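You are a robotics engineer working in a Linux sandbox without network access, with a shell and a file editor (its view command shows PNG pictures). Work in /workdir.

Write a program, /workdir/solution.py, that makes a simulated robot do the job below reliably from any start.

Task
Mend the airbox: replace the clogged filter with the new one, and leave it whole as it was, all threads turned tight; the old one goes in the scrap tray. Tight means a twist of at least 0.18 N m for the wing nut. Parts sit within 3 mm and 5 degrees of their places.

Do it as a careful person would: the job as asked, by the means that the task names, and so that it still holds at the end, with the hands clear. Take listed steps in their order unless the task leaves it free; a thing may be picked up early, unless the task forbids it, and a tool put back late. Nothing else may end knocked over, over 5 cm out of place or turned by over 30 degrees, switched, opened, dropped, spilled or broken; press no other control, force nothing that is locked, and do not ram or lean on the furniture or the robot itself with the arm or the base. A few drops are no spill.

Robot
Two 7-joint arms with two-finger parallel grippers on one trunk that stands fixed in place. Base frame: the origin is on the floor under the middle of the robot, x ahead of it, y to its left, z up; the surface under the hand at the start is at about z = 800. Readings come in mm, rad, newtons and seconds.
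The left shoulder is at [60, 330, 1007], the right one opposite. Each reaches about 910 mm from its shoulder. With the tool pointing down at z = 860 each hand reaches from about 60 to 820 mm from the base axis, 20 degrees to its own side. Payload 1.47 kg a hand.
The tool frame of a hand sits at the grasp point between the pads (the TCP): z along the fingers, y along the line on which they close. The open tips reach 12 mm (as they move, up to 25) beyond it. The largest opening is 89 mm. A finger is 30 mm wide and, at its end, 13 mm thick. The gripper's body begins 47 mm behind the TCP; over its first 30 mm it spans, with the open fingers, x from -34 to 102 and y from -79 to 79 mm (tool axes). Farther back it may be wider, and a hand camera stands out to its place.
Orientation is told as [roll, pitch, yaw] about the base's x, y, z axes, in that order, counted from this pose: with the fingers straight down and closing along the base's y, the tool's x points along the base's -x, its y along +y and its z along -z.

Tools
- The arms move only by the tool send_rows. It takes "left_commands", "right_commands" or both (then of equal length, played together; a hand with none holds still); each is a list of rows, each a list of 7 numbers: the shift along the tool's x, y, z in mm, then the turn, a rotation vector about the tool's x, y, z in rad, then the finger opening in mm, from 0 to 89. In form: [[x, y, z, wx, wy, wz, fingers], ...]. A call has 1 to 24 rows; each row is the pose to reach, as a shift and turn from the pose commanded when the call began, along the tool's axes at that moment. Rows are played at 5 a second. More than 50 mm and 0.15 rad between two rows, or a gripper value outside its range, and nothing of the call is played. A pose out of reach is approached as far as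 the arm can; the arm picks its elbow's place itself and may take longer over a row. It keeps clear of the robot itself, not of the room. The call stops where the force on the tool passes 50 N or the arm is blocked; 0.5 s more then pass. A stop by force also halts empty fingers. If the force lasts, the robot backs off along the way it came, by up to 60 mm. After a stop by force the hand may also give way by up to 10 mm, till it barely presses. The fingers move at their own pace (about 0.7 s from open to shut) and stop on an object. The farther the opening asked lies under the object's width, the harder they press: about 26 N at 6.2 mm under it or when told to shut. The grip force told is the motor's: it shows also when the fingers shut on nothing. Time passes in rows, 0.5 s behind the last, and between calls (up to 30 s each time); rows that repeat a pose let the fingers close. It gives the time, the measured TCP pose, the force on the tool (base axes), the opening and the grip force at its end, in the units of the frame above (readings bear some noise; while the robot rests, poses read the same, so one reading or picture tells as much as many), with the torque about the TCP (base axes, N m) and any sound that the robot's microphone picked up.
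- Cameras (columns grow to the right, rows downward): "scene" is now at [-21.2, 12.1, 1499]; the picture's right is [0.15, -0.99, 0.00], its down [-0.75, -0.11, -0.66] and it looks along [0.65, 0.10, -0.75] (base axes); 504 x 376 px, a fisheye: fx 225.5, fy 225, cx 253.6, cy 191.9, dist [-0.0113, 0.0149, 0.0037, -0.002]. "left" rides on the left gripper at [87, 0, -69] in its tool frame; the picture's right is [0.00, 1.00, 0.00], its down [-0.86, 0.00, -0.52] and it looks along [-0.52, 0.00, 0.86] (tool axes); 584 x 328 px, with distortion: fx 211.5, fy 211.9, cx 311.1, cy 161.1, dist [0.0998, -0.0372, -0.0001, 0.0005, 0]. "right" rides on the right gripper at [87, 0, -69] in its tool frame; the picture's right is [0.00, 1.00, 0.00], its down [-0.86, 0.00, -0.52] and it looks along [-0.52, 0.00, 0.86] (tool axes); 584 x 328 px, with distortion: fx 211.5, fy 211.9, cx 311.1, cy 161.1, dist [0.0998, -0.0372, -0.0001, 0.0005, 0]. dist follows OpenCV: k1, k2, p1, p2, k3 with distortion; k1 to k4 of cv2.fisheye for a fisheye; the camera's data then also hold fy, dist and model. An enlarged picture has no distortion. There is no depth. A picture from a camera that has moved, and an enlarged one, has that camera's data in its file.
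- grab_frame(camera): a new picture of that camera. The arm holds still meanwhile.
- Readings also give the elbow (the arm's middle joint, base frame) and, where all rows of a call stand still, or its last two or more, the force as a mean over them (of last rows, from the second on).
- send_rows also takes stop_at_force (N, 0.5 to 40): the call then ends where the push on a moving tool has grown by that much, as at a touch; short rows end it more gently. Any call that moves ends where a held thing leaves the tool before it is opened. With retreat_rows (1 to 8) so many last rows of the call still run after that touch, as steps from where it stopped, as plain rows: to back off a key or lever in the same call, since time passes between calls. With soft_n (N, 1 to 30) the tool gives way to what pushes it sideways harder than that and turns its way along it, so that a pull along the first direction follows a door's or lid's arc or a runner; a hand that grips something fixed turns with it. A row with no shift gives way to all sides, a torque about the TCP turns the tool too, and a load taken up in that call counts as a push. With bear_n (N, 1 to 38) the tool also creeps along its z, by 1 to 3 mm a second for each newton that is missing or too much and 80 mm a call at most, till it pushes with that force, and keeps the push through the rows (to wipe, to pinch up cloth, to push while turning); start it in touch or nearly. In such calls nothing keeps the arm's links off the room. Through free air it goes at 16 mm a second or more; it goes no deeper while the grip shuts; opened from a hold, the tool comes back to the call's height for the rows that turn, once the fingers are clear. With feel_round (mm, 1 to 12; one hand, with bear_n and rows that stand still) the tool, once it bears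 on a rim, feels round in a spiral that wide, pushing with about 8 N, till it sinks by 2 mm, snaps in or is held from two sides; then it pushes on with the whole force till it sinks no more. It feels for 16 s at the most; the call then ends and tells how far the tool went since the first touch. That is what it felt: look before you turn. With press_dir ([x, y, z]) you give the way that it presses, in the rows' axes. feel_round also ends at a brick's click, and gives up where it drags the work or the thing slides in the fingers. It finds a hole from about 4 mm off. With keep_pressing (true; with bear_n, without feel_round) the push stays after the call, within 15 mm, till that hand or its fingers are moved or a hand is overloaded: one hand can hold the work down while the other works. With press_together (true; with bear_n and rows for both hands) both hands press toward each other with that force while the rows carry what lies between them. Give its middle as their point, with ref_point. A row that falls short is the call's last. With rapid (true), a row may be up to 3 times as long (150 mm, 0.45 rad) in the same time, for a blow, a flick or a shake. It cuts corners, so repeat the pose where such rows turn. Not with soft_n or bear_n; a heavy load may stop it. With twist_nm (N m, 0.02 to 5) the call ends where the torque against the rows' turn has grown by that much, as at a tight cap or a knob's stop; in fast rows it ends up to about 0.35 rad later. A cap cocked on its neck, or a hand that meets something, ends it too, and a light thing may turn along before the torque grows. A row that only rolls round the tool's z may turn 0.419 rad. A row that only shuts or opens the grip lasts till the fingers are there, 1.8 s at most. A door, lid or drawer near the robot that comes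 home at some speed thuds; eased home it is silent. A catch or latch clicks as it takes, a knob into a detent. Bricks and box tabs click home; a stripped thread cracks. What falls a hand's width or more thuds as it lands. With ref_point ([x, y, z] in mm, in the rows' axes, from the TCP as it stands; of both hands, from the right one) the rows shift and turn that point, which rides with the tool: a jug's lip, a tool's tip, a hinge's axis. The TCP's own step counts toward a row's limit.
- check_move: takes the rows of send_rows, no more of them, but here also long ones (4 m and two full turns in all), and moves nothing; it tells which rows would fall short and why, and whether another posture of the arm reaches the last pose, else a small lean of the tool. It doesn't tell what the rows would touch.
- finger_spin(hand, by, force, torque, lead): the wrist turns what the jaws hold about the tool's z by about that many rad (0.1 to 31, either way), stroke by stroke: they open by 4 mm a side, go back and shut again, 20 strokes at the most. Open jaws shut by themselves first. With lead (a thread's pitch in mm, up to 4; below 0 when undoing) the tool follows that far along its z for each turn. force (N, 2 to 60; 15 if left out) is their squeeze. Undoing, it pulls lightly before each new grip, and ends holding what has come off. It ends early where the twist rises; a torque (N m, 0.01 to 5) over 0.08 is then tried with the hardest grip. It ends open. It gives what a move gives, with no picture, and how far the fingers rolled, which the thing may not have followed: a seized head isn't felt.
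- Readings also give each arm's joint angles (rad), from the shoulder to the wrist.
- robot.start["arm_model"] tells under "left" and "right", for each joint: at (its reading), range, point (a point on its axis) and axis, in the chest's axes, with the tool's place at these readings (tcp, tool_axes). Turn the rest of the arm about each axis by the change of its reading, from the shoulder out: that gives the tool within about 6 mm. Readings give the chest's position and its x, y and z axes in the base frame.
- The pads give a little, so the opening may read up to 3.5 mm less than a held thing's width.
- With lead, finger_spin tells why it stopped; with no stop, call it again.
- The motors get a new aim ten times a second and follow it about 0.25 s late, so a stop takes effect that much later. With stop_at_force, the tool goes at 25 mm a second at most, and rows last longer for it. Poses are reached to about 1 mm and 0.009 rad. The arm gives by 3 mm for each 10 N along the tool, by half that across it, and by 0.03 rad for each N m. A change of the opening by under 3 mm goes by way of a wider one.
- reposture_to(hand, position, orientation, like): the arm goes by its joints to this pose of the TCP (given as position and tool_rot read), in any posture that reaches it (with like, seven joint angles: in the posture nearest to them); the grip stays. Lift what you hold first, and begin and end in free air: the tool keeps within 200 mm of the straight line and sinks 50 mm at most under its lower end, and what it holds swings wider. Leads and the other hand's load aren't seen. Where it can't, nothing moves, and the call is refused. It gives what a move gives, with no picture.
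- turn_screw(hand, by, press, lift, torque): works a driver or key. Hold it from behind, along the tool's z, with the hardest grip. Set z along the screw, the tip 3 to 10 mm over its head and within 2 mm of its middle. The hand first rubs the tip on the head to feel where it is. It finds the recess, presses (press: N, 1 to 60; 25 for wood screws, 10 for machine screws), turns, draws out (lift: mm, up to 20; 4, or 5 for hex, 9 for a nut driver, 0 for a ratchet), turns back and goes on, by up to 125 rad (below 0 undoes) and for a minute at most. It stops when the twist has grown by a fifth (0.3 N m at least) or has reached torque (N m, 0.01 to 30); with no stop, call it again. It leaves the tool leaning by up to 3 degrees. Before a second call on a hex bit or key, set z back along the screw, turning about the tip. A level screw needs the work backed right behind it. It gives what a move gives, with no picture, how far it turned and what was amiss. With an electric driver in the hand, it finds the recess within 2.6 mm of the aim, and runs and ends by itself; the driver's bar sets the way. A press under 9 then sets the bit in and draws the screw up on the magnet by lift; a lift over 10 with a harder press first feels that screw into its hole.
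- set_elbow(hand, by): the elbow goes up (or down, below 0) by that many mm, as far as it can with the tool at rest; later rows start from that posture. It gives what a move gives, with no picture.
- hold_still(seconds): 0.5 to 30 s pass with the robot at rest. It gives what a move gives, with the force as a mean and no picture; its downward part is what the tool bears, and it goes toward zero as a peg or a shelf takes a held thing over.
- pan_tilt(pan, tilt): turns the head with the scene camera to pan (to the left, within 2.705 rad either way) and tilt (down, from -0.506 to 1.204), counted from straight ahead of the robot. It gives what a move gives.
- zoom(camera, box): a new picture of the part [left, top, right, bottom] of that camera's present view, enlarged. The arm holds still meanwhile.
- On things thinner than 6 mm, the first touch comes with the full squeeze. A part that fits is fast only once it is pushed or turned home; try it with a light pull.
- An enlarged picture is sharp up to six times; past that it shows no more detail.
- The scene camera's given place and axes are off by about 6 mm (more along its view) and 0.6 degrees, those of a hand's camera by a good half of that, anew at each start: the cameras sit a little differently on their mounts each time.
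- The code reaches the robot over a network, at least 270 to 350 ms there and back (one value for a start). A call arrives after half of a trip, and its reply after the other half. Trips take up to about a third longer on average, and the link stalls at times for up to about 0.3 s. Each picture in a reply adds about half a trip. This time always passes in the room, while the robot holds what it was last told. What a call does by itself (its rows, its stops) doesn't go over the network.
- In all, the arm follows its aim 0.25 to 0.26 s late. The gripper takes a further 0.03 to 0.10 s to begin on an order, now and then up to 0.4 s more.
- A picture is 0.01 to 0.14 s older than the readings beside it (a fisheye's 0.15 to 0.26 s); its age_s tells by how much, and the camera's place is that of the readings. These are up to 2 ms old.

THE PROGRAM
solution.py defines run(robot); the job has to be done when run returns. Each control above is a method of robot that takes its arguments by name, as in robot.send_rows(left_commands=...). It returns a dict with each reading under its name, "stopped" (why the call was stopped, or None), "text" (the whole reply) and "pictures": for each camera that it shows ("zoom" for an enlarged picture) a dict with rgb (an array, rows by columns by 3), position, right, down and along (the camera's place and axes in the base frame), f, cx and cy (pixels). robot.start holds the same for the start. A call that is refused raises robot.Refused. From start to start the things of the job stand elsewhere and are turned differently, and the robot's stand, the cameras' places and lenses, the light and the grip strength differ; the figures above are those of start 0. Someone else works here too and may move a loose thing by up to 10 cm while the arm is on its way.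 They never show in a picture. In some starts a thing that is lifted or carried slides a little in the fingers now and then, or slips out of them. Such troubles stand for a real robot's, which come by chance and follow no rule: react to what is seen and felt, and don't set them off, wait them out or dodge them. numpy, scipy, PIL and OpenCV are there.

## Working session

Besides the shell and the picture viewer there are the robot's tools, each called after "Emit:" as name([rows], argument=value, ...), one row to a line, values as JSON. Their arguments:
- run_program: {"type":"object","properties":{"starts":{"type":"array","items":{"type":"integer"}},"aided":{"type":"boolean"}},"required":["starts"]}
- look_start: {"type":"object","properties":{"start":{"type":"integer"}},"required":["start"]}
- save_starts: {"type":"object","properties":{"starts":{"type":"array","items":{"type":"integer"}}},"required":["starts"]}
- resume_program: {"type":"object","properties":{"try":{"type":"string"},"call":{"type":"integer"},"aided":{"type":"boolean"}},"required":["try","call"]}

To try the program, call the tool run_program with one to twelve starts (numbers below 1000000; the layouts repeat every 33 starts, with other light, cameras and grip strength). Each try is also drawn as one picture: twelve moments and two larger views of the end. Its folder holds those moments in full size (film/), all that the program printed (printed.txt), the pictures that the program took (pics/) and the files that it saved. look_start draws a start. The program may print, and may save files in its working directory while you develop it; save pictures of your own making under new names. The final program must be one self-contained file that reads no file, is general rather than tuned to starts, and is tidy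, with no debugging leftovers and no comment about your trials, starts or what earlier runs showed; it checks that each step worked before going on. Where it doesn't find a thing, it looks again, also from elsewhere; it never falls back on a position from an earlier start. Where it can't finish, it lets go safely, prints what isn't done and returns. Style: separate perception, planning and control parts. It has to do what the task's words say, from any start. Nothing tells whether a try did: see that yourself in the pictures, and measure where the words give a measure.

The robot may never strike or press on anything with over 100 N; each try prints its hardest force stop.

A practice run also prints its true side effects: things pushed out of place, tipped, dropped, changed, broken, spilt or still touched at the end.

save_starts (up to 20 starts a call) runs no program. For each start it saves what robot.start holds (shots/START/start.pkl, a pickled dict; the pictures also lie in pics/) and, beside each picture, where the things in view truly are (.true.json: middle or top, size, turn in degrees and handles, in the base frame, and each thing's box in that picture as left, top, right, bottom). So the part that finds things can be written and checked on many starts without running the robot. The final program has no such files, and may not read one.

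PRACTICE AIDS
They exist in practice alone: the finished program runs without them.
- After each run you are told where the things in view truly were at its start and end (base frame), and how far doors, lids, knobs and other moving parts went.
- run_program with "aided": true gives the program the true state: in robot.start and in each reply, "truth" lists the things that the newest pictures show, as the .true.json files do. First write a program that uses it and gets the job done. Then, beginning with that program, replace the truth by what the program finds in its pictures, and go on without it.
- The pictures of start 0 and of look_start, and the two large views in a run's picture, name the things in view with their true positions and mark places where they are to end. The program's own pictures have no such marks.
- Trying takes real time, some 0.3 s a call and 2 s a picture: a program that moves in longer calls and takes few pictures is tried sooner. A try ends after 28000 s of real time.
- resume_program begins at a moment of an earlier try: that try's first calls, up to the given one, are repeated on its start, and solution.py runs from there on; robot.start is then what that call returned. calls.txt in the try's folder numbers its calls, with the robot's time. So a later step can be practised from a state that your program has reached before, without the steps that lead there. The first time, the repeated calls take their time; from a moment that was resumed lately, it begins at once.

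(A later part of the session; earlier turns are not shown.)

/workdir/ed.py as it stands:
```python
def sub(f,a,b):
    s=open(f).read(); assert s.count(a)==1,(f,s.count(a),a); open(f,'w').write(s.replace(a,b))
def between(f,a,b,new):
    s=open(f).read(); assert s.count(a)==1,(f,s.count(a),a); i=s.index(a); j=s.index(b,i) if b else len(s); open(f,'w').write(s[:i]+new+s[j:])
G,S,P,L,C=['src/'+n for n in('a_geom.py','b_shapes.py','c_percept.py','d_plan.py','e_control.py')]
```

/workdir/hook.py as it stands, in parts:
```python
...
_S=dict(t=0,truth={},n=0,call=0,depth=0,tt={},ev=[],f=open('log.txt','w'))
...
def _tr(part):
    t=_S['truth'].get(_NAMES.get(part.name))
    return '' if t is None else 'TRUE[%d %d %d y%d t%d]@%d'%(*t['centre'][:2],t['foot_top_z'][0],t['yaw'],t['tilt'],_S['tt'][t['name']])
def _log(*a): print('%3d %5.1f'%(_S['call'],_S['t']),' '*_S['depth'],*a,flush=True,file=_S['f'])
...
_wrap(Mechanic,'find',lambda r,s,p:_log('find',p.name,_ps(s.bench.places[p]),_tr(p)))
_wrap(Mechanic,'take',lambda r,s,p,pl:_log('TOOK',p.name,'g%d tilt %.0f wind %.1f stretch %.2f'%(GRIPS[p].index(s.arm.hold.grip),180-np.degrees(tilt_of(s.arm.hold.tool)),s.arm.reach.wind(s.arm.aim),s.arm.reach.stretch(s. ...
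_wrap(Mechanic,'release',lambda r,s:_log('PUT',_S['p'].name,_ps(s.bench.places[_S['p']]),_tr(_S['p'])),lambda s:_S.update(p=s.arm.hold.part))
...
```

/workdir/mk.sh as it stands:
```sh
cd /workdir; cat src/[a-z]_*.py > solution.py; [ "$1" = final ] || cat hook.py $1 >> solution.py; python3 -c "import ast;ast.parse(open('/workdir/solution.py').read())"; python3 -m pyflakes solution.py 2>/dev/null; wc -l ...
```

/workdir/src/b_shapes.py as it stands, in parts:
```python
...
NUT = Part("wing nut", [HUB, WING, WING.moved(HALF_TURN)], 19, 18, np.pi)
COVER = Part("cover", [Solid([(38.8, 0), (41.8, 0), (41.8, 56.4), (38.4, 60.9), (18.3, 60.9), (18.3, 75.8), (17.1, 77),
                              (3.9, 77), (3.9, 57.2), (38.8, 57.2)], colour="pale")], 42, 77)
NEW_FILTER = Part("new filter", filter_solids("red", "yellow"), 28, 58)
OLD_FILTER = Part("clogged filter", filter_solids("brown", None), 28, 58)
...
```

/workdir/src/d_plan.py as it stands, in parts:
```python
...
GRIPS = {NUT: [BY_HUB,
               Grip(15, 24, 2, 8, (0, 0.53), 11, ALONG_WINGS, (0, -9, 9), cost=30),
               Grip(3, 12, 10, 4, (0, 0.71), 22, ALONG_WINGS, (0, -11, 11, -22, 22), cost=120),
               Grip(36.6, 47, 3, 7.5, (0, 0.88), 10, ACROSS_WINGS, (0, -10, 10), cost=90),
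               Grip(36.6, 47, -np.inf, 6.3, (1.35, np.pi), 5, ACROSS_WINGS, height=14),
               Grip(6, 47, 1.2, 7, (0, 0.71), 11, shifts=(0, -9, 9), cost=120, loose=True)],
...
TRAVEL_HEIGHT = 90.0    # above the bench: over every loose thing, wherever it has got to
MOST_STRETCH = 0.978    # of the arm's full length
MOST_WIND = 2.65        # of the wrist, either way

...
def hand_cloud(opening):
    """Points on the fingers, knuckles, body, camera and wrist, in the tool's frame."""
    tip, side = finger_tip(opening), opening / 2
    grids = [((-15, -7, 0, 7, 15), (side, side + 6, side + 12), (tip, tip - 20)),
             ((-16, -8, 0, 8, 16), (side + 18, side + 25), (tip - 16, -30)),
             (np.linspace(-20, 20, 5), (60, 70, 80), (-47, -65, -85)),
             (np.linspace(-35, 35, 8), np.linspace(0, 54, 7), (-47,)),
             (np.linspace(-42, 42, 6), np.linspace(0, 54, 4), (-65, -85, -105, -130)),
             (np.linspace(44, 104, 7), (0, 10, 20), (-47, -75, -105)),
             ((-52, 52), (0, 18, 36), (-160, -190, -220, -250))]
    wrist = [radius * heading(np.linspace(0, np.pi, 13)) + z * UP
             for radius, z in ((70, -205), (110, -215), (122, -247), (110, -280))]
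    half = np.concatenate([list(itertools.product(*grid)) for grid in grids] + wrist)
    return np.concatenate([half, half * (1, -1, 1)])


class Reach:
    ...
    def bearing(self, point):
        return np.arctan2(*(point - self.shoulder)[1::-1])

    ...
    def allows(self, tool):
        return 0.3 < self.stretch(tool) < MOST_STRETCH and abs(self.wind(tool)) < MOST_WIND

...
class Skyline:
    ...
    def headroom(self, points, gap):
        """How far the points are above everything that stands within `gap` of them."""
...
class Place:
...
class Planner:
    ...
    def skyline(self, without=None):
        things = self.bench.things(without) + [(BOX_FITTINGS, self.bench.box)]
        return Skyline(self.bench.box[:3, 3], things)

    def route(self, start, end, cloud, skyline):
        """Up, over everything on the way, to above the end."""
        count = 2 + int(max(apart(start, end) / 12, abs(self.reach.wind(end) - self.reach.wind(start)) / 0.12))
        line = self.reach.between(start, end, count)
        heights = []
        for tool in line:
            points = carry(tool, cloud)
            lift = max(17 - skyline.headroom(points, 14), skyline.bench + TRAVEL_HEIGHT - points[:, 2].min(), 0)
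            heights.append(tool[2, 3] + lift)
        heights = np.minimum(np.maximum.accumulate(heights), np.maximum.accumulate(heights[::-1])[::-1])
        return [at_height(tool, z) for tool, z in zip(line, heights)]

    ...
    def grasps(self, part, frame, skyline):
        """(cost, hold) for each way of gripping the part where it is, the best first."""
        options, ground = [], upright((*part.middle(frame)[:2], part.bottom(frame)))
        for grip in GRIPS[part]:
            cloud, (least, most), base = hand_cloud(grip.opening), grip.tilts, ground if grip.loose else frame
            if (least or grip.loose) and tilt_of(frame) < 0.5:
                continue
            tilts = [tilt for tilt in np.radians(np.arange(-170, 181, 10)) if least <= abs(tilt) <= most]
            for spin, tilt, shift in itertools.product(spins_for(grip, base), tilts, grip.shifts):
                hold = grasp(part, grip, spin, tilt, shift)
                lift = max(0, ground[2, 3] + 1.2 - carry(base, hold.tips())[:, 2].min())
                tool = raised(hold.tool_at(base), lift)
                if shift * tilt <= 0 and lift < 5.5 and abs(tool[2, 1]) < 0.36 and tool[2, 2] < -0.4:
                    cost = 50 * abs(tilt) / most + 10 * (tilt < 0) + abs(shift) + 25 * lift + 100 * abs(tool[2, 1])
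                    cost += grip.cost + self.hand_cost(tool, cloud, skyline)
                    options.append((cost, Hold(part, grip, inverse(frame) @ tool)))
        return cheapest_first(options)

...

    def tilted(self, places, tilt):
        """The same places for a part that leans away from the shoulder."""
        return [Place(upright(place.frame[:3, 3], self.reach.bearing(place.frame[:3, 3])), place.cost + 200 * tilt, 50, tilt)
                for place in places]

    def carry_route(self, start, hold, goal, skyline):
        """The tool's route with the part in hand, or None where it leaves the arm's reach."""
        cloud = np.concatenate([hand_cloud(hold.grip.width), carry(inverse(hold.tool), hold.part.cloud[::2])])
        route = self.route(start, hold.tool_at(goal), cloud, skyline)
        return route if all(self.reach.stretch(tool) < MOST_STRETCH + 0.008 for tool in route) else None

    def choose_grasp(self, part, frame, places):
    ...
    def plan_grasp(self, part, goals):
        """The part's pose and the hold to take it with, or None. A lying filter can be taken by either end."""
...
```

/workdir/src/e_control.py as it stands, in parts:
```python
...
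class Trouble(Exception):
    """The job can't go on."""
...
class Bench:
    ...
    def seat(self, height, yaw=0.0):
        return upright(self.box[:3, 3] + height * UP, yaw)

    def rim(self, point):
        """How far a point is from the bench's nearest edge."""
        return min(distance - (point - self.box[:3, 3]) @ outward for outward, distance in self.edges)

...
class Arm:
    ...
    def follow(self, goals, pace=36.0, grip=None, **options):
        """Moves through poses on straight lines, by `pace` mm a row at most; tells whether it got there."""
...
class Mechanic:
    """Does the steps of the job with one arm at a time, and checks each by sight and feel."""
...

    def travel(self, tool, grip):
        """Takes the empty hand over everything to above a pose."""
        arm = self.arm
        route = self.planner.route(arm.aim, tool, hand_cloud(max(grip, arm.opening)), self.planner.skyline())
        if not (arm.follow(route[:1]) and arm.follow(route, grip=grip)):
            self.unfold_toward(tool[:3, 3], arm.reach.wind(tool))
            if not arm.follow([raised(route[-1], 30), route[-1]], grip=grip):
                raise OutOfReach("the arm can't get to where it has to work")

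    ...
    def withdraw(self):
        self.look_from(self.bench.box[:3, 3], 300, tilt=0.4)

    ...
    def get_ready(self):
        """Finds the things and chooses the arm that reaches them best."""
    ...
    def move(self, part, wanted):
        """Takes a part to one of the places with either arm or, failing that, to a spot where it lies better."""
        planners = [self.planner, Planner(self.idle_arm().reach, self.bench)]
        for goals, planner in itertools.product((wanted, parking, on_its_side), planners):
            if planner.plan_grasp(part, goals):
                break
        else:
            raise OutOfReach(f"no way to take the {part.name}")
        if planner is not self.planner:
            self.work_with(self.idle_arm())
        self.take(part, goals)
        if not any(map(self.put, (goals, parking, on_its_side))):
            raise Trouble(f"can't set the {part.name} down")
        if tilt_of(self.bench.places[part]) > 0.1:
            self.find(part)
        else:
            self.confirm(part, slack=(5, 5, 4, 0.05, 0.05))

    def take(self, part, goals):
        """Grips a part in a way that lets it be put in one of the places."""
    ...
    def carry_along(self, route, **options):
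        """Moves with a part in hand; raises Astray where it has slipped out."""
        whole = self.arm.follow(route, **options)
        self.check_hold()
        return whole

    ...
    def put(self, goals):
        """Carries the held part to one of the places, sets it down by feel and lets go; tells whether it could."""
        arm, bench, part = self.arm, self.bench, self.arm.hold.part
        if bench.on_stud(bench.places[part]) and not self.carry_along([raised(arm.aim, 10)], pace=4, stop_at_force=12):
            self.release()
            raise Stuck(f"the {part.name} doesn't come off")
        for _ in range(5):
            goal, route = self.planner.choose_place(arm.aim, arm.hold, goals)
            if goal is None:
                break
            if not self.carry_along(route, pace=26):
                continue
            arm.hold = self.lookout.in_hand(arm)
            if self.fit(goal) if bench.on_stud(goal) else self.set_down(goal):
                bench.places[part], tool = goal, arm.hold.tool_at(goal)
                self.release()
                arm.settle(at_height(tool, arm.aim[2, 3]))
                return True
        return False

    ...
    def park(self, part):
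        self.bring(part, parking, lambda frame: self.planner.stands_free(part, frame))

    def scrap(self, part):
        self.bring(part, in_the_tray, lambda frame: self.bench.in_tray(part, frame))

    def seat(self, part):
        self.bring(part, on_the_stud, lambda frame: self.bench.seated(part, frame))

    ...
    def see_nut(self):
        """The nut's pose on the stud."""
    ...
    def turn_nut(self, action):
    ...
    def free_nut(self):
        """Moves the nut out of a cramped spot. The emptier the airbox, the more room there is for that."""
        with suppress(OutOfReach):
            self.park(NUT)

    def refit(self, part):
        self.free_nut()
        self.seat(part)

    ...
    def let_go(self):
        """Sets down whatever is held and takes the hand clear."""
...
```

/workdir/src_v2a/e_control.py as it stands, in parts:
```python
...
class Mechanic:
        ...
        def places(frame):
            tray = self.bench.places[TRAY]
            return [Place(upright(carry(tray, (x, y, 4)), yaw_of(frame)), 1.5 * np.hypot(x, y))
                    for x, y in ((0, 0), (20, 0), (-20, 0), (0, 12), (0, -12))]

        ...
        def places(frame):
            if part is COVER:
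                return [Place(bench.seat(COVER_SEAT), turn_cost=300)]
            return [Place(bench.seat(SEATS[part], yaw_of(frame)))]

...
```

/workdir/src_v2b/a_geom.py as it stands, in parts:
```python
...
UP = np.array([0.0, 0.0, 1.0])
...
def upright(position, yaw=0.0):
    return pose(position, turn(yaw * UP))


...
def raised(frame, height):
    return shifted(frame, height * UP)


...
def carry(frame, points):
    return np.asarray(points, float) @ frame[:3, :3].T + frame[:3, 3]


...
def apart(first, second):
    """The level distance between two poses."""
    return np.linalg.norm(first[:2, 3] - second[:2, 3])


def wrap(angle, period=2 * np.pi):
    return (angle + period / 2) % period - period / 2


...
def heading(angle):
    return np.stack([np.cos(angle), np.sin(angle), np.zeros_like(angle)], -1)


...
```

```bash
cd /workdir && python3 - <<'E'
from ed import *
sub(L,' and abs(tool[2, 1]) < 0.36 and tool[2, 2] < -0.4:',' and abs(tool[2, 1]) < 0.36:')
sub(L,'''        points = carry(tool, cloud)
        stretch = self.reach.stretch(raised(tool, max(0, skyline.bench + TRAVEL_HEIGHT - points[:, 2].min())))
        if stretch > MOST_STRETCH or skyline.headroom(points, 2) < 0 or not self.reach.allows(tool):
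''','''        if -tool[2, 2] < np.cos(MOST_LEAN):
            return np.inf
        points = carry(tool, cloud)
        stretch = self.reach.stretch(raised(tool, max(0, skyline.bench + TRAVEL_HEIGHT - points[:, 2].min())))
        if stretch > MOST_STRETCH or skyline.headroom(points, 2) < 0 or not self.reach.allows(tool):
''')
sub(L,'''MOST_WIND = 2.65 ''','''MOST_LEAN = 1.15        # of the tool from the vertical
MOST_WIND = 2.65 ''')
sub(L,'((70, -205), (110, -215), (122, -247), (110, -280))','((80, -195), (120, -210), (135, -247), (120, -285))')
between(L,'    def tilted','    def carry_route','''    def tilted(self, places, tilt):
        """The same places for a tilted part. On its side, it points to where the hand's camera will have room."""
        result = []
        for place in places:
            point = place.frame[:3, 3]
            outward, away = self.reach.bearing(point), np.arctan2(*(point - self.bench.box[:3, 3])[1::-1])
            yaw = outward + np.clip(wrap(away - outward), -1.9, 1.9) * (tilt > 1)
            result.append(Place(upright(point, yaw), place.cost + 200 * tilt, 50, tilt))
        return result

''')
sub(C,'''        self.take(part, goals)
''','''        self.take(part, goals)
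        if goals is on_its_side:
            self.bench.bad_spots.append(self.bench.places[part])
''')
E
export OMP_NUM_THREADS=1 OPENBLAS_NUM_THREADS=1; python3 t19.py nut 1; echo; python3 t19.py cover 0
```

```text
 0 r146 d751  8.9s on_its_side g5 tau118 lean40>38 rho90 | parking g4 tau90 lean0>58 rho32 | on_the_stud g0 tau0 lean0>0 rho0
 0 r176 d651  4.1s parking g4 tau90 lean0>58 rho32 | on_the_stud g0 tau0 lean0>0 rho0
 0 r127 d737  8.5s on_its_side g5 tau73 lean30>28 rho90 | parking g4 tau90 lean0>58 rho32 | on_the_stud g0 tau0 lean0>0 rho0
 0 r167 d670 10.2s on_its_side g5 tau94 lean10>9 rho90 | parking(other) g4 tau90 lean0>58 rho32 | on_the_stud g0 tau10 lean10>10 rho0
 4 r216 d656  4.1s parking g4 tau90 lean0>58 rho32 | on_the_stud g0 tau0 lean0>0 rho0
 4 r120 d556  8.9s on_its_side g4 tau110 lean20>20 rho90 | parking g4 tau90 lean0>58 rho32 | on_the_stud g0 tau0 lean0>0 rho0
 4 r128 d557 10.5s on_its_side g5 tau90 lean0>0 rho90 | parking g4 tau90 lean0>58 rho32 | on_the_stud g0 tau0 lean0>0 rho0
 4 r 88 d425  3.6s parking g4 tau80 lean10>63 rho17 | on_the_stud g0 tau0 lean0>0 rho0
 8 r112 d645 10.0s on_its_side g5 tau90 lean0>0 rho90 | parking g4 tau90 lean0>58 rho32 | on_the_stud g0 tau0 lean0>0 rho0
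 8 r186 d767 25.4s on_its_side g5 tau70 lean20>20 rho90 | on_its_side g5 tau90 lean0>0 rho90 | on_its_side g5 tau90 lean0>0 rho90 | on_its_side g5 tau90 lean0>0 rho90
 8 r101 d575  2.1s parking g4 tau90 lean0>58 rho32 | on_the_stud g0 tau0 lean0>0 rho0
 8 r100 d586 10.0s on_its_side g5 tau90 lean0>0 rho90 | parking g4 tau90 lean0>58 rho32 | on_the_stud g0 tau0 lean0>0 rho0
12 r100 d407  4.0s parking g4 tau80 lean10>48 rho32 | on_the_stud g0 tau0 lean0>0 rho0
12 r167 d448  4.3s parking g4 tau90 lean0>58 rho32 | on_the_stud g0 tau0 lean0>0 rho0
12 r197 d507  4.5s parking g4 tau90 lean0>58 rho32 | on_the_stud g0 tau0 lean0>0 rho0
12 r 77 d307  8.7s on_its_side g5 tau90 lean0>0 rho90 | parking g4 tau90 lean0>58 rho32 | on_the_stud g0 tau0 lean0>0 rho0
16 r171 d710  4.6s parking g4 tau80 lean10>63 rho17 | on_the_stud g0 tau0 lean0>0 rho0
16 r213 d772  8.7s on_its_side g5 tau79 lean20>19 rho90 | parking g4 tau90 lean0>58 rho32 | on_the_stud g0 tau0 lean0>0 rho0
16 r 86 d510 10.5s on_its_side g5 tau90 lean0>0 rho90 | parking g4 tau90 lean0>58 rho32 | on_the_stud g0 tau0 lean0>0 rho0
16 r 72 d554  5.7s NONE
20 r104 d466 13.2s on_its_side g5 tau90 lean0>0 rho90 | parking g4 tau90 lean0>58 rho32 | on_the_stud g0 tau0 lean0>0 rho0
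20 r108 d667  3.2s parking g4 tau90 lean0>58 rho32 | on_the_stud g0 tau0 lean0>0 rho0
20 r189 d664  3.0s parking g4 tau90 lean0>58 rho32 | on_the_stud g0 tau0 lean0>0 rho0
20 r112 d672 10.4s on_its_side g4 tau90 lean0>0 rho90 | parking g4 tau90 lean0>58 rho32 | on_the_stud g0 tau0 lean0>0 rho0
24 r112 d491  4.7s parking g4 tau80 lean10>63 rho17 | on_the_stud g0 tau0 lean0>0 rho0
24 r141 d570  7.4s on_its_side g5 tau90 lean0>0 rho90 | parking g4 tau90 lean0>58 rho32 | on_the_stud g0 tau0 lean0>0 rho0
24 r199 d730 10.2s on_its_side g4 tau110 lean20>20 rho90 | parking g4 tau90 lean0>58 rho32 | on_the_stud g0 tau0 lean0>0 rho0
24 r191 d738  5.8s parking(other) g4 tau90 lean0>58 rho32 | on_the_stud g0 tau30 lean30>30 rho0
28 r196 d836 10.8s on_its_side g5 tau120 lean40>39 rho90 | parking g4 tau90 lean0>58 rho32 | on_the_stud g0 tau0 lean0>0 rho0
28 r200 d784 12.4s on_its_side g5 tau77 lean30>28 rho90 | parking g4 tau90 lean0>58 rho32 | on_the_stud g0 tau0 lean0>0 rho0
28 r190 d855 12.0s on_its_side(other) g4 tau100 lean10>10 rho90 | parking(other) g4 tau90 lean0>58 rho32 | on_the_stud(other) g0 tau0 lean0>0 rho0
28 r 88 d636  4.1s parking g4 tau80 lean10>63 rho17 | on_the_stud g0 tau0 lean0>0 rho0
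32 r111 d333 10.0s on_its_side g5 tau76 lean20>19 rho90 | parking g4 tau90 lean0>58 rho32 | on_the_stud g0 tau0 lean0>0 rho0
32 r133 d261 13.1s on_its_side g5 tau90 lean0>0 rho90 | parking g4 tau90 lean0>58 rho32 | on_the_stud g0 tau0 lean0>0 rho0
32 r156 d466 11.2s on_its_side g4 tau90 lean0>0 rho90 | parking g4 tau90 lean0>58 rho32 | on_the_stud g0 tau0 lean0>0 rho0
32 r 84 d393  5.2s on_its_side g5 tau90 lean0>0 rho90 | parking g4 tau90 lean0>58 rho32 | on_the_stud g0 tau0 lean0>0 rho0

 0 r176 d651  2.6s parking g1 tau90 lean15>59 rho32 | on_the_stud g0 tau20 lean20>20 rho0
 0 r200 d784  0.3s on_the_stud g0 tau50 lean42>50 rho0
 0 r130 d727  2.6s parking g1 tau80 lean18>63 rho17 | on_the_stud g0 tau20 lean20>20 rho0
 0 r177 d739  1.7s parking g2 tau90 lean15>59 rho32 | on_the_stud g0 tau20 lean20>20 rho0
 4 r216 d656  3.0s parking g2 tau90 lean0>58 rho32 | on_the_stud g0 tau0 lean0>0 rho0
 4 r120 d381  0.4s on_the_stud g1 tau60 lean30>60 rho0
 4 r212 d673  0.4s on_the_stud g0 tau50 lean40>50 rho0
 4 r122 d581  3.7s parking g1 tau80 lean10>63 rho17 | on_the_stud g0 tau0 lean0>0 rho0
 8 r186 d767  0.4s on_the_stud g1 tau60 lean33>60 rho0
 8 r163 d729  2.2s parking g2 tau90 lean15>59 rho32 | on_the_stud g0 tau20 lean20>20 rho0
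 8 r118 d491  0.6s on_the_stud g1 tau60 lean30>60 rho0
 8 r109 d493  0.4s on_the_stud g1 tau60 lean30>60 rho0
12 r167 d448  2.5s parking g2 tau90 lean0>58 rho32 | on_the_stud g0 tau20 lean20>20 rho0
12 r208 d342  0.4s on_the_stud g1 tau60 lean30>60 rho0
12 r163 d471  0.3s on_the_stud g1 tau60 lean30>60 rho0
12 r184 d395  0.3s on_the_stud g1 tau60 lean30>60 rho0
16 r171 d710  0.4s on_the_stud g0 tau50 lean40>50 rho0
16 r213 d772  3.7s parking(other) g2 tau90 lean15>59 rho32 | on_the_stud g0 tau0 lean0>0 rho0
16 r188 d729  3.0s parking(other) g1 tau80 lean10>63 rho17 | on_the_stud g0 tau0 lean0>0 rho0
16 r198 d741  3.6s on_its_side g2 tau100 lean10>10 rho90 | on_the_stud g1 tau60 lean30>60 rho0
20 r189 d664  2.1s parking g2 tau90 lean0>58 rho32 | on_the_stud g0 tau0 lean0>0 rho0
20 r112 d672  3.3s parking g1 tau80 lean18>63 rho17 | on_the_stud g0 tau0 lean0>0 rho0
20 r152 d711  3.6s parking g2 tau90 lean0>58 rho32 | on_the_stud g0 tau0 lean0>0 rho0
20 r139 d699  1.8s parking g2 tau90 lean0>58 rho32 | on_the_stud g0 tau0 lean0>0 rho0
24 r199 d730  2.8s parking g2 tau90 lean15>59 rho32 | on_the_stud g0 tau10 lean10>10 rho0
24 r191 d738  0.4s on_the_stud g0 tau50 lean42>50 rho0
24 r210 d784  5.3s on_its_side g2 tau120 lean30>30 rho90 | parking g2 tau90 lean15>59 rho32 | on_the_stud g0 tau20 lean20>20 rho0
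24 r156 d731  0.5s on_the_stud g0 tau50 lean40>50 rho0
28 r196 d836  2.9s parking(other) g2 tau90 lean15>59 rho32 | on_the_stud g0 tau40 lean40>40 rho0
28 r200 d784  0.3s on_the_stud g0 tau50 lean40>50 rho0
28 r190 d855  2.5s parking(other) g2 tau90 lean0>58 rho32 | on_the_stud g0 tau40 lean40>40 rho0
28 r 95 d689  2.3s parking g2 tau90 lean0>58 rho32 | on_the_stud g0 tau30 lean30>30 rho0
32 r133 d261  0.8s on_the_stud(other) g1 tau60 lean30>60 rho0
32 r156 d466  0.5s on_the_stud g1 tau60 lean33>60 rho0
32 r157 d467  0.4s on_the_stud g1 tau60 lean30>60 rho0
32 r112 d231  0.8s on_the_stud(other) g0 tau50 lean42>50 rho0
```

```bash
cd /workdir && export OMP_NUM_THREADS=1 OPENBLAS_NUM_THREADS=1; python3 t19.py cover 1; echo; python3 t19.py cover 2; echo;  python3 t19.py new 0
```

```text
 0 r176 d651  9.6s on_its_side g2 tau140 lean2>50 rho90 | parking(other) g1 tau90 lean15>59 rho32 | on_the_stud g0 tau20 lean20>20 rho0
 0 r159 d732  9.7s on_its_side g2 tau150 lean8>60 rho90 | parking(other) g1 tau90 lean15>59 rho32 | on_the_stud g0 tau20 lean20>20 rho0
 0 r200 d784  2.3s parking g2 tau90 lean52>58 rho32 | on_the_stud g0 tau20 lean20>20 rho0
 0 r 91 d681  3.9s on_its_side g2 tau110 lean34>24 rho90 | on_the_stud(other) g1 tau60 lean30>60 rho0
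 4 r216 d656  5.3s parking g2 tau90 lean52>58 rho32 | on_the_stud g0 tau0 lean0>0 rho0
 4 r 94 d478  9.2s on_its_side g2 tau130 lean16>42 rho90 | parking g1 tau90 lean0>58 rho32 | on_the_stud g0 tau0 lean0>0 rho0
 4 r120 d381  9.0s on_its_side g2 tau130 lean12>40 rho90 | parking g1 tau90 lean0>58 rho32 | on_the_stud g0 tau10 lean10>10 rho0
 4 r212 d673  6.7s on_its_side g2 tau90 lean52>0 rho90 | parking g1 tau80 lean18>63 rho17 | on_the_stud g0 tau20 lean20>20 rho0
 8 r186 d767  2.3s parking(other) g2 tau90 lean52>58 rho32 | on_the_stud g0 tau20 lean20>20 rho0
 8 r101 d575  2.1s parking g2 tau90 lean54>59 rho32 | on_the_stud g0 tau30 lean30>30 rho0
 8 r163 d729  5.6s on_its_side g2 tau120 lean25>33 rho90 | parking(other) g2 tau90 lean17>60 rho32 | on_the_stud g0 tau20 lean20>20 rho0
 8 r118 d491  5.7s on_its_side g2 tau130 lean12>40 rho90 | on_the_stud(other) g0 tau50 lean42>50 rho0
12 r167 d448  7.2s on_its_side g2 tau130 lean12>40 rho90 | on_the_stud g1 tau60 lean30>60 rho0
12 r208 d342  7.1s on_its_side g2 tau130 lean12>40 rho90 | on_the_stud g1 tau60 lean30>60 rho0
12 r163 d471  6.7s on_its_side g2 tau100 lean44>16 rho90 | on_the_stud g1 tau60 lean30>60 rho0
12 r184 d395  7.0s on_its_side g2 tau130 lean12>40 rho90 | on_the_stud g1 tau60 lean30>60 rho0
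16 r171 d710  5.6s on_its_side g2 tau90 lean52>0 rho90 | on_the_stud g1 tau60 lean30>60 rho0
16 r213 d772  1.9s parking g2 tau90 lean52>58 rho32 | on_the_stud g0 tau0 lean0>0 rho0
16 r188 d729  3.7s on_its_side g2 tau150 lean11>61 rho90 | on_the_stud g1 tau60 lean30>60 rho0
16 r198 d741  5.8s on_its_side g2 tau150 lean11>61 rho90 | on_the_stud g1 tau60 lean30>60 rho0
20 r104 d466  9.7s on_its_side g2 tau130 lean12>40 rho90 | parking g1 tau90 lean0>58 rho32 | on_the_stud g0 tau0 lean0>0 rho0
20 r108 d667  6.8s on_its_side g2 tau150 lean8>60 rho90 | parking g1 tau90 lean0>58 rho32 | on_the_stud g0 tau0 lean0>0 rho0
20 r189 d664  9.1s on_its_side g2 tau150 lean8>60 rho90 | parking g1 tau90 lean0>58 rho32 | on_the_stud g0 tau0 lean0>0 rho0
20 r112 d672  4.8s on_its_side g2 tau110 lean34>24 rho90 | on_the_stud g1 tau60 lean32>60 rho0
24 r112 d491  6.3s on_its_side g2 tau110 lean32>20 rho90 | parking g2 tau90 lean15>59 rho32 | on_the_stud g0 tau20 lean20>20 rho0
24 r199 d730  6.2s on_its_side g2 tau130 lean24>47 rho90 | parking g2 tau90 lean18>60 rho32 | on_the_stud g0 tau20 lean20>20 rho0
24 r191 d738  6.0s on_its_side g2 tau110 lean34>24 rho90 | parking g2 tau90 lean13>59 rho32 | on_the_stud g0 tau20 lean20>20 rho0
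24 r210 d784 11.0s on_its_side g2 tau170 lean28>28 rho142 | on_its_side g2 tau130 lean24>47 rho90 | parking g2 tau90 lean12>59 rho32 | on_the_stud g0 tau20 lean20>20 rho0
28 r196 d836 12.1s on_its_side g2 tau180 lean38>38 rho142 | on_its_side g2 tau130 lean24>47 rho90 | on_its_side g2 tau110 lean23>23 rho90 | parking g2 tau90 lean11>59 rho32
28 r190 d855  8.7s on_its_side(other) g2 tau150 lean8>60 rho90 | parking(other) g2 tau90 lean0>58 rho32 | on_the_stud g0 tau40 lean40>40 rho0
28 r 95 d689  5.1s on_its_side g2 tau120 lean25>33 rho90 | parking g2 tau90 lean13>59 rho32 | on_the_stud g0 tau30 lean30>30 rho0
28 r177 d569  4.8s on_its_side g2 tau110 lean32>20 rho90 | parking g2 tau90 lean15>59 rho32 | on_the_stud g0 tau40 lean40>40 rho0
32 r133 d261  2.6s parking(other) g2 tau90 lean52>58 rho32 | on_the_stud g0 tau0 lean0>0 rho0
32 r156 d466  6.6s on_its_side g2 tau100 lean44>16 rho90 | on_the_stud g1 tau60 lean30>60 rho0
32 r157 d467  5.3s on_its_side g2 tau130 lean12>40 rho90 | on_the_stud g1 tau60 lean30>60 rho0
32 r112 d231  5.4s on_its_side g2 tau150 lean8>60 rho90 | on_the_stud g1 tau60 lean30>60 rho0

 0 r176 d651  5.0s on_its_side g2 tau130 lean50>40 rho90 | on_the_stud(other) g0 tau50 lean42>50 rho0
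 0 r200 d784  3.9s on_its_side g2 tau130 lean50>40 rho90 | on_the_stud(other) g1 tau60 lean33>60 rho0
 0 r 96 d702  2.6s on_its_side g2 tau130 lean50>40 rho90 | on_the_stud(other) g0 tau50 lean42>50 rho0
 0 r 91 d681  7.3s on_its_side g2 tau150 lean30>60 rho90 | parking(other) g1 tau90 lean15>59 rho32 | on_the_stud g0 tau30 lean30>30 rho0
 4 r216 d656 14.5s on_its_side g2 tau130 lean50>40 rho90 | parking g1 tau90 lean0>58 rho32 | on_the_stud g0 tau0 lean0>0 rho0
 4 r 94 d478 17.2s on_its_side g2 tau150 lean30>60 rho90 | parking g1 tau90 lean0>58 rho32 | on_the_stud g0 tau0 lean0>0 rho0
 4 r178 d634 15.7s on_its_side g2 tau130 lean50>40 rho90 | parking g1 tau90 lean15>59 rho32 | on_the_stud g0 tau0 lean0>0 rho0
 4 r120 d381 11.3s on_its_side g2 tau150 lean30>60 rho90 | parking g1 tau90 lean0>58 rho32 | on_the_stud g0 tau0 lean0>0 rho0
 8 r186 d767  5.8s on_its_side g2 tau130 lean50>40 rho90 | on_the_stud(other) g0 tau50 lean42>50 rho0
 8 r101 d575  5.8s on_its_side g2 tau150 lean30>60 rho90 | on_the_stud(other) g1 tau60 lean33>60 rho0
 8 r163 d729  5.4s on_its_side g2 tau130 lean50>40 rho90 | on_the_stud(other) g0 tau50 lean42>50 rho0
 8 r118 d491  6.3s on_its_side g2 tau150 lean30>60 rho90 | on_the_stud(other) g1 tau60 lean33>60 rho0
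12 r167 d448  9.5s on_its_side g2 tau120 lean60>30 rho90 | on_the_stud g1 tau60 lean30>60 rho0
12 r197 d507  9.9s on_its_side g2 tau120 lean60>30 rho90 | on_the_stud g1 tau60 lean30>60 rho0
12 r208 d342  9.5s on_its_side g2 tau130 lean50>40 rho90 | on_the_stud g1 tau60 lean30>60 rho0
12 r163 d471 10.0s on_its_side g2 tau130 lean50>40 rho90 | on_the_stud g1 tau60 lean30>60 rho0
16 r171 d710  7.7s on_its_side g2 tau150 lean30>60 rho90 | on_the_stud g1 tau60 lean30>60 rho0
16 r213 d772  6.2s on_its_side g2 tau130 lean50>40 rho90 | on_the_stud g1 tau60 lean30>60 rho0
16 r188 d729  7.5s on_its_side g2 tau130 lean50>40 rho90 | on_the_stud g1 tau60 lean30>60 rho0
16 r198 d741  7.9s on_its_side g2 tau130 lean50>40 rho90 | on_the_stud g1 tau60 lean30>60 rho0
20 r104 d466 13.1s on_its_side g2 tau150 lean30>60 rho90 | parking g1 tau90 lean0>58 rho32 | on_the_stud g0 tau0 lean0>0 rho0
20 r108 d667 15.7s on_its_side g2 tau150 lean30>60 rho90 | parking g1 tau90 lean0>58 rho32 | on_the_stud g0 tau0 lean0>0 rho0
20 r189 d664 14.1s on_its_side g2 tau130 lean50>40 rho90 | parking g1 tau90 lean0>58 rho32 | on_the_stud g0 tau0 lean0>0 rho0
20 r112 d672 11.7s on_its_side g2 tau150 lean30>60 rho90 | parking g1 tau90 lean0>58 rho32 | on_the_stud g0 tau0 lean0>0 rho0
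24 r112 d491 11.4s on_its_side g2 tau150 lean30>60 rho90 | parking g2 tau90 lean15>59 rho32 | on_the_stud g0 tau10 lean10>10 rho0
24 r199 d730 11.8s on_its_side g2 tau130 lean50>40 rho90 | parking g2 tau90 lean15>59 rho32 | on_the_stud g0 tau10 lean10>10 rho0
24 r191 d738 13.8s on_its_side g2 tau140 lean40>50 rho90 | parking g2 tau90 lean15>59 rho32 | on_the_stud g0 tau20 lean20>20 rho0
24 r210 d784  8.7s on_its_side g2 tau130 lean50>40 rho90 | parking g2 tau90 lean15>59 rho32 | on_the_stud g0 tau10 lean10>10 rho0
28 r196 d836  7.8s on_its_side g2 tau120 lean60>30 rho90 | parking g2 tau90 lean15>59 rho32 | on_the_stud g0 tau40 lean40>40 rho0
28 r200 d784  7.1s on_its_side g2 tau130 lean50>40 rho90 | on_its_side g2 tau110 lean25>24 rho90 | parking g2 tau90 lean14>59 rho32 | on_the_stud g0 tau30 lean30>30 rho0
28 r190 d855  4.9s on_its_side g2 tau120 lean60>30 rho90 | parking g2 tau90 lean15>59 rho32 | on_the_stud g0 tau40 lean40>40 rho0
28 r 95 d689  8.9s on_its_side g2 tau150 lean30>60 rho90 | parking(other) g2 tau90 lean15>59 rho32 | on_the_stud g0 tau50 lean50>50 rho0
32 r133 d261 16.9s on_its_side g2 tau180 lean0>0 rho180 | on_its_side g2 tau120 lean60>30 rho90 | on_the_stud g1 tau60 lean30>60 rho0
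32 r156 d466  9.1s on_its_side g2 tau140 lean40>50 rho90 | on_the_stud g1 tau60 lean30>60 rho0
32 r157 d467  6.9s on_its_side g2 tau150 lean30>60 rho90 | on_the_stud g1 tau60 lean33>60 rho0
32 r112 d231  5.7s on_its_side g2 tau150 lean30>60 rho90 | on_the_stud g1 tau60 lean30>60 rho0

 0 r146 d751  0.4s on_the_stud g0 tau50 lean40>50 rho0
 0 r176 d651  0.5s on_the_stud g0 tau30 lean60>30 rho0
 0 r127 d737  0.3s on_the_stud g1 tau60 lean30>60 rho0
 0 r137 d758  0.3s on_the_stud g1 tau60 lean30>60 rho0
 4 r216 d656  0.3s on_the_stud g1 tau60 lean30>60 rho0
 4 r119 d569  1.5s parking g1 tau90 lean15>59 rho32 | on_the_stud g0 tau0 lean0>0 rho0
 4 r140 d592  0.3s on_the_stud g1 tau60 lean30>60 rho0
 4 r 95 d377  0.3s on_the_stud g1 tau60 lean30>60 rho0
 8 r112 d645  0.4s on_the_stud g1 tau60 lean30>60 rho0
 8 r186 d767  0.2s on_the_stud g0 tau50 lean40>50 rho0
 8 r163 d729  0.3s on_the_stud g0 tau60 lean33>60 rho0
 8 r118 d491  0.2s on_the_stud g0 tau60 lean33>60 rho0
12 r197 d507  0.3s on_the_stud g0 tau40 lean50>40 rho0
12 r208 d342  0.3s on_the_stud g1 tau60 lean30>60 rho0
12 r167 d473  0.4s on_the_stud g1 tau60 lean30>60 rho0
12 r200 d502  0.2s on_the_stud g1 tau60 lean30>60 rho0
16 r171 d710  0.3s on_the_stud g0 tau40 lean50>40 rho0
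16 r213 d772  0.2s on_the_stud g0 tau40 lean50>40 rho0
16 r188 d729  0.3s on_the_stud g0 tau40 lean50>40 rho0
16 r198 d741  0.3s on_the_stud g0 tau40 lean50>40 rho0
20 r108 d667  1.5s parking g1 tau90 lean0>58 rho32 | on_the_stud g0 tau10 lean10>10 rho0
20 r112 d672  0.2s on_the_stud g0 tau60 lean33>60 rho0
20 r183 d710  0.3s on_the_stud g0 tau50 lean40>50 rho0
20 r189 d745  0.3s on_the_stud g0 tau50 lean40>50 rho0
24 r112 d491  0.3s on_the_stud g0 tau60 lean30>60 rho0
24 r191 d738  0.2s on_the_stud g1 tau60 lean30>60 rho0
24 r120 d607  0.6s on_the_stud g1 tau60 lean30>60 rho0
24 r130 d695  2.3s parking g1 tau80 lean10>48 rho32 | on_the_stud g0 tau0 lean0>0 rho0
28 r196 d836  2.6s parking(other) g1 tau90 lean15>59 rho32 | on_the_stud g0 tau40 lean40>40 rho0
28 r190 d855  0.5s on_the_stud(other) g0 tau40 lean50>40 rho0
28 r177 d569  0.2s on_the_stud g0 tau30 lean60>30 rho0
28 r149 d614  0.3s on_the_stud g0 tau30 lean60>30 rho0
32 r133 d261  0.3s on_the_stud g1 tau60 lean30>60 rho0
32 r112 d231  0.3s on_the_stud g0 tau60 lean30>60 rho0
32 r145 d440  0.2s on_the_stud g0 tau50 lean40>50 rho0
32 r208 d324  0.4s on_the_stud g1 tau60 lean30>60 rho0
```

```bash
cd /workdir && python3 - <<'E'
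from ed import *
sub(C,'''    def travel(self, tool, grip):''','''    def caution(self, route):
        """Far from the airbox there may be tall things that aren't on the map: the hand goes there by feel."""
        bench = self.bench
        far = any(apart(tool, bench.box) > 290 and tool[2, 3] < bench.height + 190 for tool in route)
        return {"stop_at_force": 10} if far else {}

    def travel(self, tool, grip):''')
sub(C,'''arm.follow(route, grip=grip)):''','''arm.follow(route, grip=grip, **self.caution(route))):''')
sub(C,'''route[-1]], grip=grip):''','''route[-1]], grip=grip, **self.caution(route[-1:])):''')
sub(C,'''self.carry_along(route, pace=26):''','''self.carry_along(route, pace=26, **self.caution(route)):''')
sub('hook.py',"GRIPS[p].index(s.arm.hold.grip)","[g is s.arm.hold.grip for g in GRIPS[p]].index(True)")
E
cat > mess.py <<'E'

def _run(robot):
    m=Mechanic(robot); rng=_S['rng']; b=m.bench; t0=_tm.process_time()
    find=Mechanic.find
    def limited(s,p):
        if _S['call']>560 or _tm.process_time()-t0>1000: raise Trouble('harness limit')
        find(s,p)
    Mechanic.find=limited
    def mess(part,tilt):
        sky=m.planner.skyline(without=part); pl=[]
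        while len(pl)<10:
            pt=b.box[:3,3]+rng.uniform(70,175)*heading(rng.uniform(0,7))
            if b.rim(pt)>40+part.radius and sky.headroom(pt+UP+part.cloud*(1.15,1.15,0),6)>0: pl.append(Place(upright(pt,rng.uniform(0,7)),40*len(pl),30,tilt))
        goals=lambda p,q,f:pl
        if not m.planner.plan_grasp(part,goals): _log('MESS none',part.name); return
        try:
            m.take(part,goals); m.put(goals)
        except Astray: pass
        m.withdraw(); _log('MESS',part.name,_tr(part)); m.find(part)
    try:
        m.get_ready(); m.turn_nut(m.unscrew); b.places[NUT]=m.see_nut(); m.park(NUT)
        mess(NUT,1.1)
        if rng.random()<0.4: mess(NUT,2.1)
        m.free_nut()
        mess(COVER,1.2)
        if rng.random()<0.5: mess(COVER,rng.choice([2.2,2.9]))
        m.park(COVER); mess(OLD_FILTER,1.2); m.scrap(OLD_FILTER); mess(NEW_FILTER,1.2)
        m.refit(NEW_FILTER); m.refit(COVER); m.seat(NUT); _log('ALLDONE')
    except Trouble as e: print('Stopped',e); _log('STOPPED',e)
    m.let_go()
E
export OMP_NUM_THREADS=1 OPENBLAS_NUM_THREADS=1; bash mk.sh mess.py
```

```text
1867 solution.py
```

Emit:
run_program(starts=[1,8,11,14,15,20], aided=true)

```text
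start 1: the program ran to its end; ended at 996 s after 404 calls; force stops 0; side effects: none; picture: runs/027_start1/film.png
truly, at the start (base frame, mm): new filter middle [598.0, 169.0, 829.0], turned 163.0 degrees; grey airbox cover middle [544.0, 21.0, 870.0], turned -135.0 degrees; wing nut middle [544.0, 21.0, 917.0], turned -135.0 degrees; scrap tray top [407.0, -161.0, 804.0], turned -170.0 degrees; scrap tray middle [407.0, -161.0, 815.0], turned -170.0 degrees
truly, at the end (base frame, mm): new filter middle [544.0, 22.0, 859.0], turned 136.0 degrees; grey airbox cover middle [544.0, 22.0, 870.0], turned -108.0 degrees; wing nut middle [544.0, 21.0, 923.0], turned -147.0 degrees; clogged filter middle [411.0, -162.0, 832.0], turned -7.0 degrees; scrap tray top [407.0, -161.0, 804.0], turned -170.0 degrees; scrap tray middle [407.0, -161.0, 815.0], turned -170.0 degrees
truly, parts that move: gear selector star turns from 0 (shut) to 216 (open) degrees: 0 at the start, 0 to 0 on the way, 0 at the end; crankshaft turns from 0 (shut) to 360 (open) degrees: 0 at the start, 0 to 0 on the way, 0 at the end; main shaft turns from 0 (shut) to 360 (open) degrees: 0 at the start, 0 to 0 on the way, 0 at the end; right carton flap turns from 0 (shut) to 190 (open) degrees: -0 at the start, -0 to -0 on the way, -0 at the end

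start 8: the program ran to its end; ended at 1296 s after 549 calls; force stops 0; side effects: none; picture: runs/027_start8/film.png
truly, at the start (base frame, mm): new filter middle [712.0, 155.0, 829.0], turned -95.0 degrees; grey airbox cover middle [580.0, 57.0, 870.0], turned -135.0 degrees; wing nut middle [580.0, 57.0, 917.0], turned -135.0 degrees; scrap tray top [470.0, -119.0, 804.0], turned -121.0 degrees; scrap tray middle [470.0, -119.0, 815.0], turned -121.0 degrees
truly, at the end (base frame, mm): new filter middle [580.0, 56.0, 859.0], turned 11.0 degrees; grey airbox cover middle [580.0, 56.0, 870.0], turned -114.0 degrees; wing nut middle [580.0, 57.0, 923.0], turned -113.0 degrees; clogged filter middle [468.0, -119.0, 832.0], turned -32.0 degrees; scrap tray top [470.0, -119.0, 804.0], turned -121.0 degrees; scrap tray middle [470.0, -119.0, 815.0], turned -121.0 degrees
truly, parts that move: gear selector star turns from 0 (shut) to 216 (open) degrees: 0 at the start, 0 to 0 on the way, 0 at the end; crankshaft turns from 0 (shut) to 360 (open) degrees: 0 at the start, 0 to 0 on the way, 0 at the end; main shaft turns from 0 (shut) to 360 (open) degrees: 0 at the start, 0 to 0 on the way, 0 at the end

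start 11: the program ran to its end; ended at 874 s after 378 calls; force stops 0; side effects: none; picture: runs/027_start11/film.png
truly, at the start (base frame, mm): new filter middle [684.0, 217.0, 829.0], turned -62.0 degrees; grey airbox cover middle [615.0, 92.0, 870.0], turned -135.0 degrees; wing nut middle [615.0, 92.0, 917.0], turned -135.0 degrees; scrap tray top [527.0, -69.0, 804.0], turned -152.0 degrees; scrap tray middle [527.0, -69.0, 815.0], turned -152.0 degrees
truly, at the end (base frame, mm): new filter middle [615.0, 93.0, 859.0], turned -25.0 degrees; grey airbox cover middle [615.0, 92.0, 870.0], turned -129.0 degrees; wing nut middle [615.0, 92.0, 923.0], turned 149.0 degrees; clogged filter middle [526.0, -66.0, 832.0], turned -59.0 degrees; scrap tray top [527.0, -69.0, 804.0], turned -152.0 degrees; scrap tray middle [527.0, -69.0, 815.0], turned -152.0 degrees
truly, parts that move: gear selector star turns from 0 (shut) to 216 (open) degrees: 0 at the start, 0 to 0 on the way, 0 at the end; crankshaft turns from 0 (shut) to 360 (open) degrees: 0 at the start, 0 to 0 on the way, 0 at the end; main shaft turns from 0 (shut) to 360 (open) degrees: 0 at the start, 0 to 0 on the way, 0 at the end; right carton flap turns from 0 (shut) to 190 (open) degrees: -0 at the start, -0 to -0 on the way, -0 at the end

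start 14: the program ran to its end; ended at 701 s after 312 calls; force stops 0; side effects: none; picture: runs/027_start14/film.png
truly, at the start (base frame, mm): new filter middle [688.0, 103.0, 829.0], turned -39.0 degrees; grey airbox cover middle [580.0, -14.0, 870.0], turned -135.0 degrees; wing nut middle [580.0, -14.0, 917.0], turned -135.0 degrees; scrap tray top [456.0, -119.0, 804.0], turned -147.0 degrees; scrap tray middle [456.0, -119.0, 815.0], turned -147.0 degrees
truly, at the end (base frame, mm): new filter middle [580.0, -14.0, 859.0], turned -36.0 degrees; grey airbox cover middle [580.0, -14.0, 870.0], turned -117.0 degrees; wing nut middle [580.0, -14.0, 923.0], turned -159.0 degrees; clogged filter middle [454.0, -119.0, 833.0], turned 97.0 degrees; scrap tray top [456.0, -119.0, 804.0], turned -147.0 degrees; scrap tray middle [456.0, -119.0, 815.0], turned -147.0 degrees; cover bolt middle [750.0, -367.0, 938.0], turned -135.0 degrees
truly, parts that move: gear selector star turns from 0 (shut) to 216 (open) degrees: 0 at the start, 0 to 0 on the way, 0 at the end; crankshaft turns from 0 (shut) to 360 (open) degrees: 0 at the start, 0 to 0 on the way, 0 at the end; main shaft turns from 0 (shut) to 360 (open) degrees: 0 at the start, 0 to 0 on the way, 0 at the end; right carton flap turns from 0 (shut) to 190 (open) degrees: -0 at the start, -0 to -0 on the way, -0 at the end

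start 15: the program ran to its end; ended at 1209 s after 492 calls; force stops 0; side effects: none; picture: runs/027_start15/film.png
truly, at the start (base frame, mm): new filter middle [723.0, 7.0, 829.0], turned 170.0 degrees; grey airbox cover middle [580.0, -14.0, 870.0], turned -135.0 degrees; scrap tray top [511.0, -158.0, 804.0], turned -124.0 degrees; scrap tray middle [511.0, -158.0, 815.0], turned -124.0 degrees
truly, at the end (base frame, mm): new filter middle [580.0, -13.0, 859.0], turned 135.0 degrees; grey airbox cover middle [580.0, -15.0, 870.0], turned 166.0 degrees; wing nut middle [580.0, -14.0, 923.0], turned 123.0 degrees; clogged filter middle [514.0, -156.0, 832.0], turned -28.0 degrees; scrap tray top [511.0, -158.0, 804.0], turned -124.0 degrees; scrap tray middle [511.0, -158.0, 815.0], turned -124.0 degrees; cover bolt middle [750.0, -367.0, 938.0], turned -135.0 degrees
truly, parts that move: gear selector star turns from 0 (shut) to 216 (open) degrees: 0 at the start, 0 to 0 on the way, 0 at the end; crankshaft turns from 0 (shut) to 360 (open) degrees: 0 at the start, 0 to 0 on the way, 0 at the end; main shaft turns from 0 (shut) to 360 (open) degrees: 0 at the start, 0 to 0 on the way, 0 at the end; right carton flap turns from 0 (shut) to 190 (open) degrees: -0 at the start, -0 to -0 on the way, -0 at the end

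start 20: the program ran to its end; ended at 1260 s after 518 calls; force stops 0; side effects: none; picture: runs/027_start20/film.png
truly, at the start (base frame, mm): new filter middle [670.0, 140.0, 829.0], turned 88.0 degrees; grey airbox cover middle [544.0, -49.0, 870.0], turned -135.0 degrees; wing nut middle [544.0, -49.0, 917.0], turned -135.0 degrees; scrap tray top [468.0, -263.0, 804.0], turned -141.0 degrees; scrap tray middle [468.0, -263.0, 815.0], turned -141.0 degrees
truly, at the end (base frame, mm): new filter middle [544.0, -50.0, 859.0], turned 89.0 degrees; grey airbox cover middle [545.0, -50.0, 870.0], turned -174.0 degrees; wing nut middle [544.0, -49.0, 923.0], turned 150.0 degrees; clogged filter middle [469.0, -263.0, 833.0], turned 121.0 degrees; scrap tray top [468.0, -263.0, 804.0], turned -141.0 degrees; scrap tray middle [468.0, -263.0, 815.0], turned -141.0 degrees; cover bolt middle [714.0, -403.0, 938.0], turned -135.0 degrees
truly, parts that move: gear selector star turns from 0 (shut) to 216 (open) degrees: 0 at the start, 0 to 0 on the way, 0 at the end; main shaft turns from 0 (shut) to 360 (open) degrees: 0 at the start, 0 to 0 on the way, 0 at the end; crankshaft turns from 0 (shut) to 360 (open) degrees: 0 at the start, 0 to 0 on the way, 0 at the end; right carton flap turns from 0 (shut) to 190 (open) degrees: -0 at the start, -0 to -0 on the way, -0 at the end
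```

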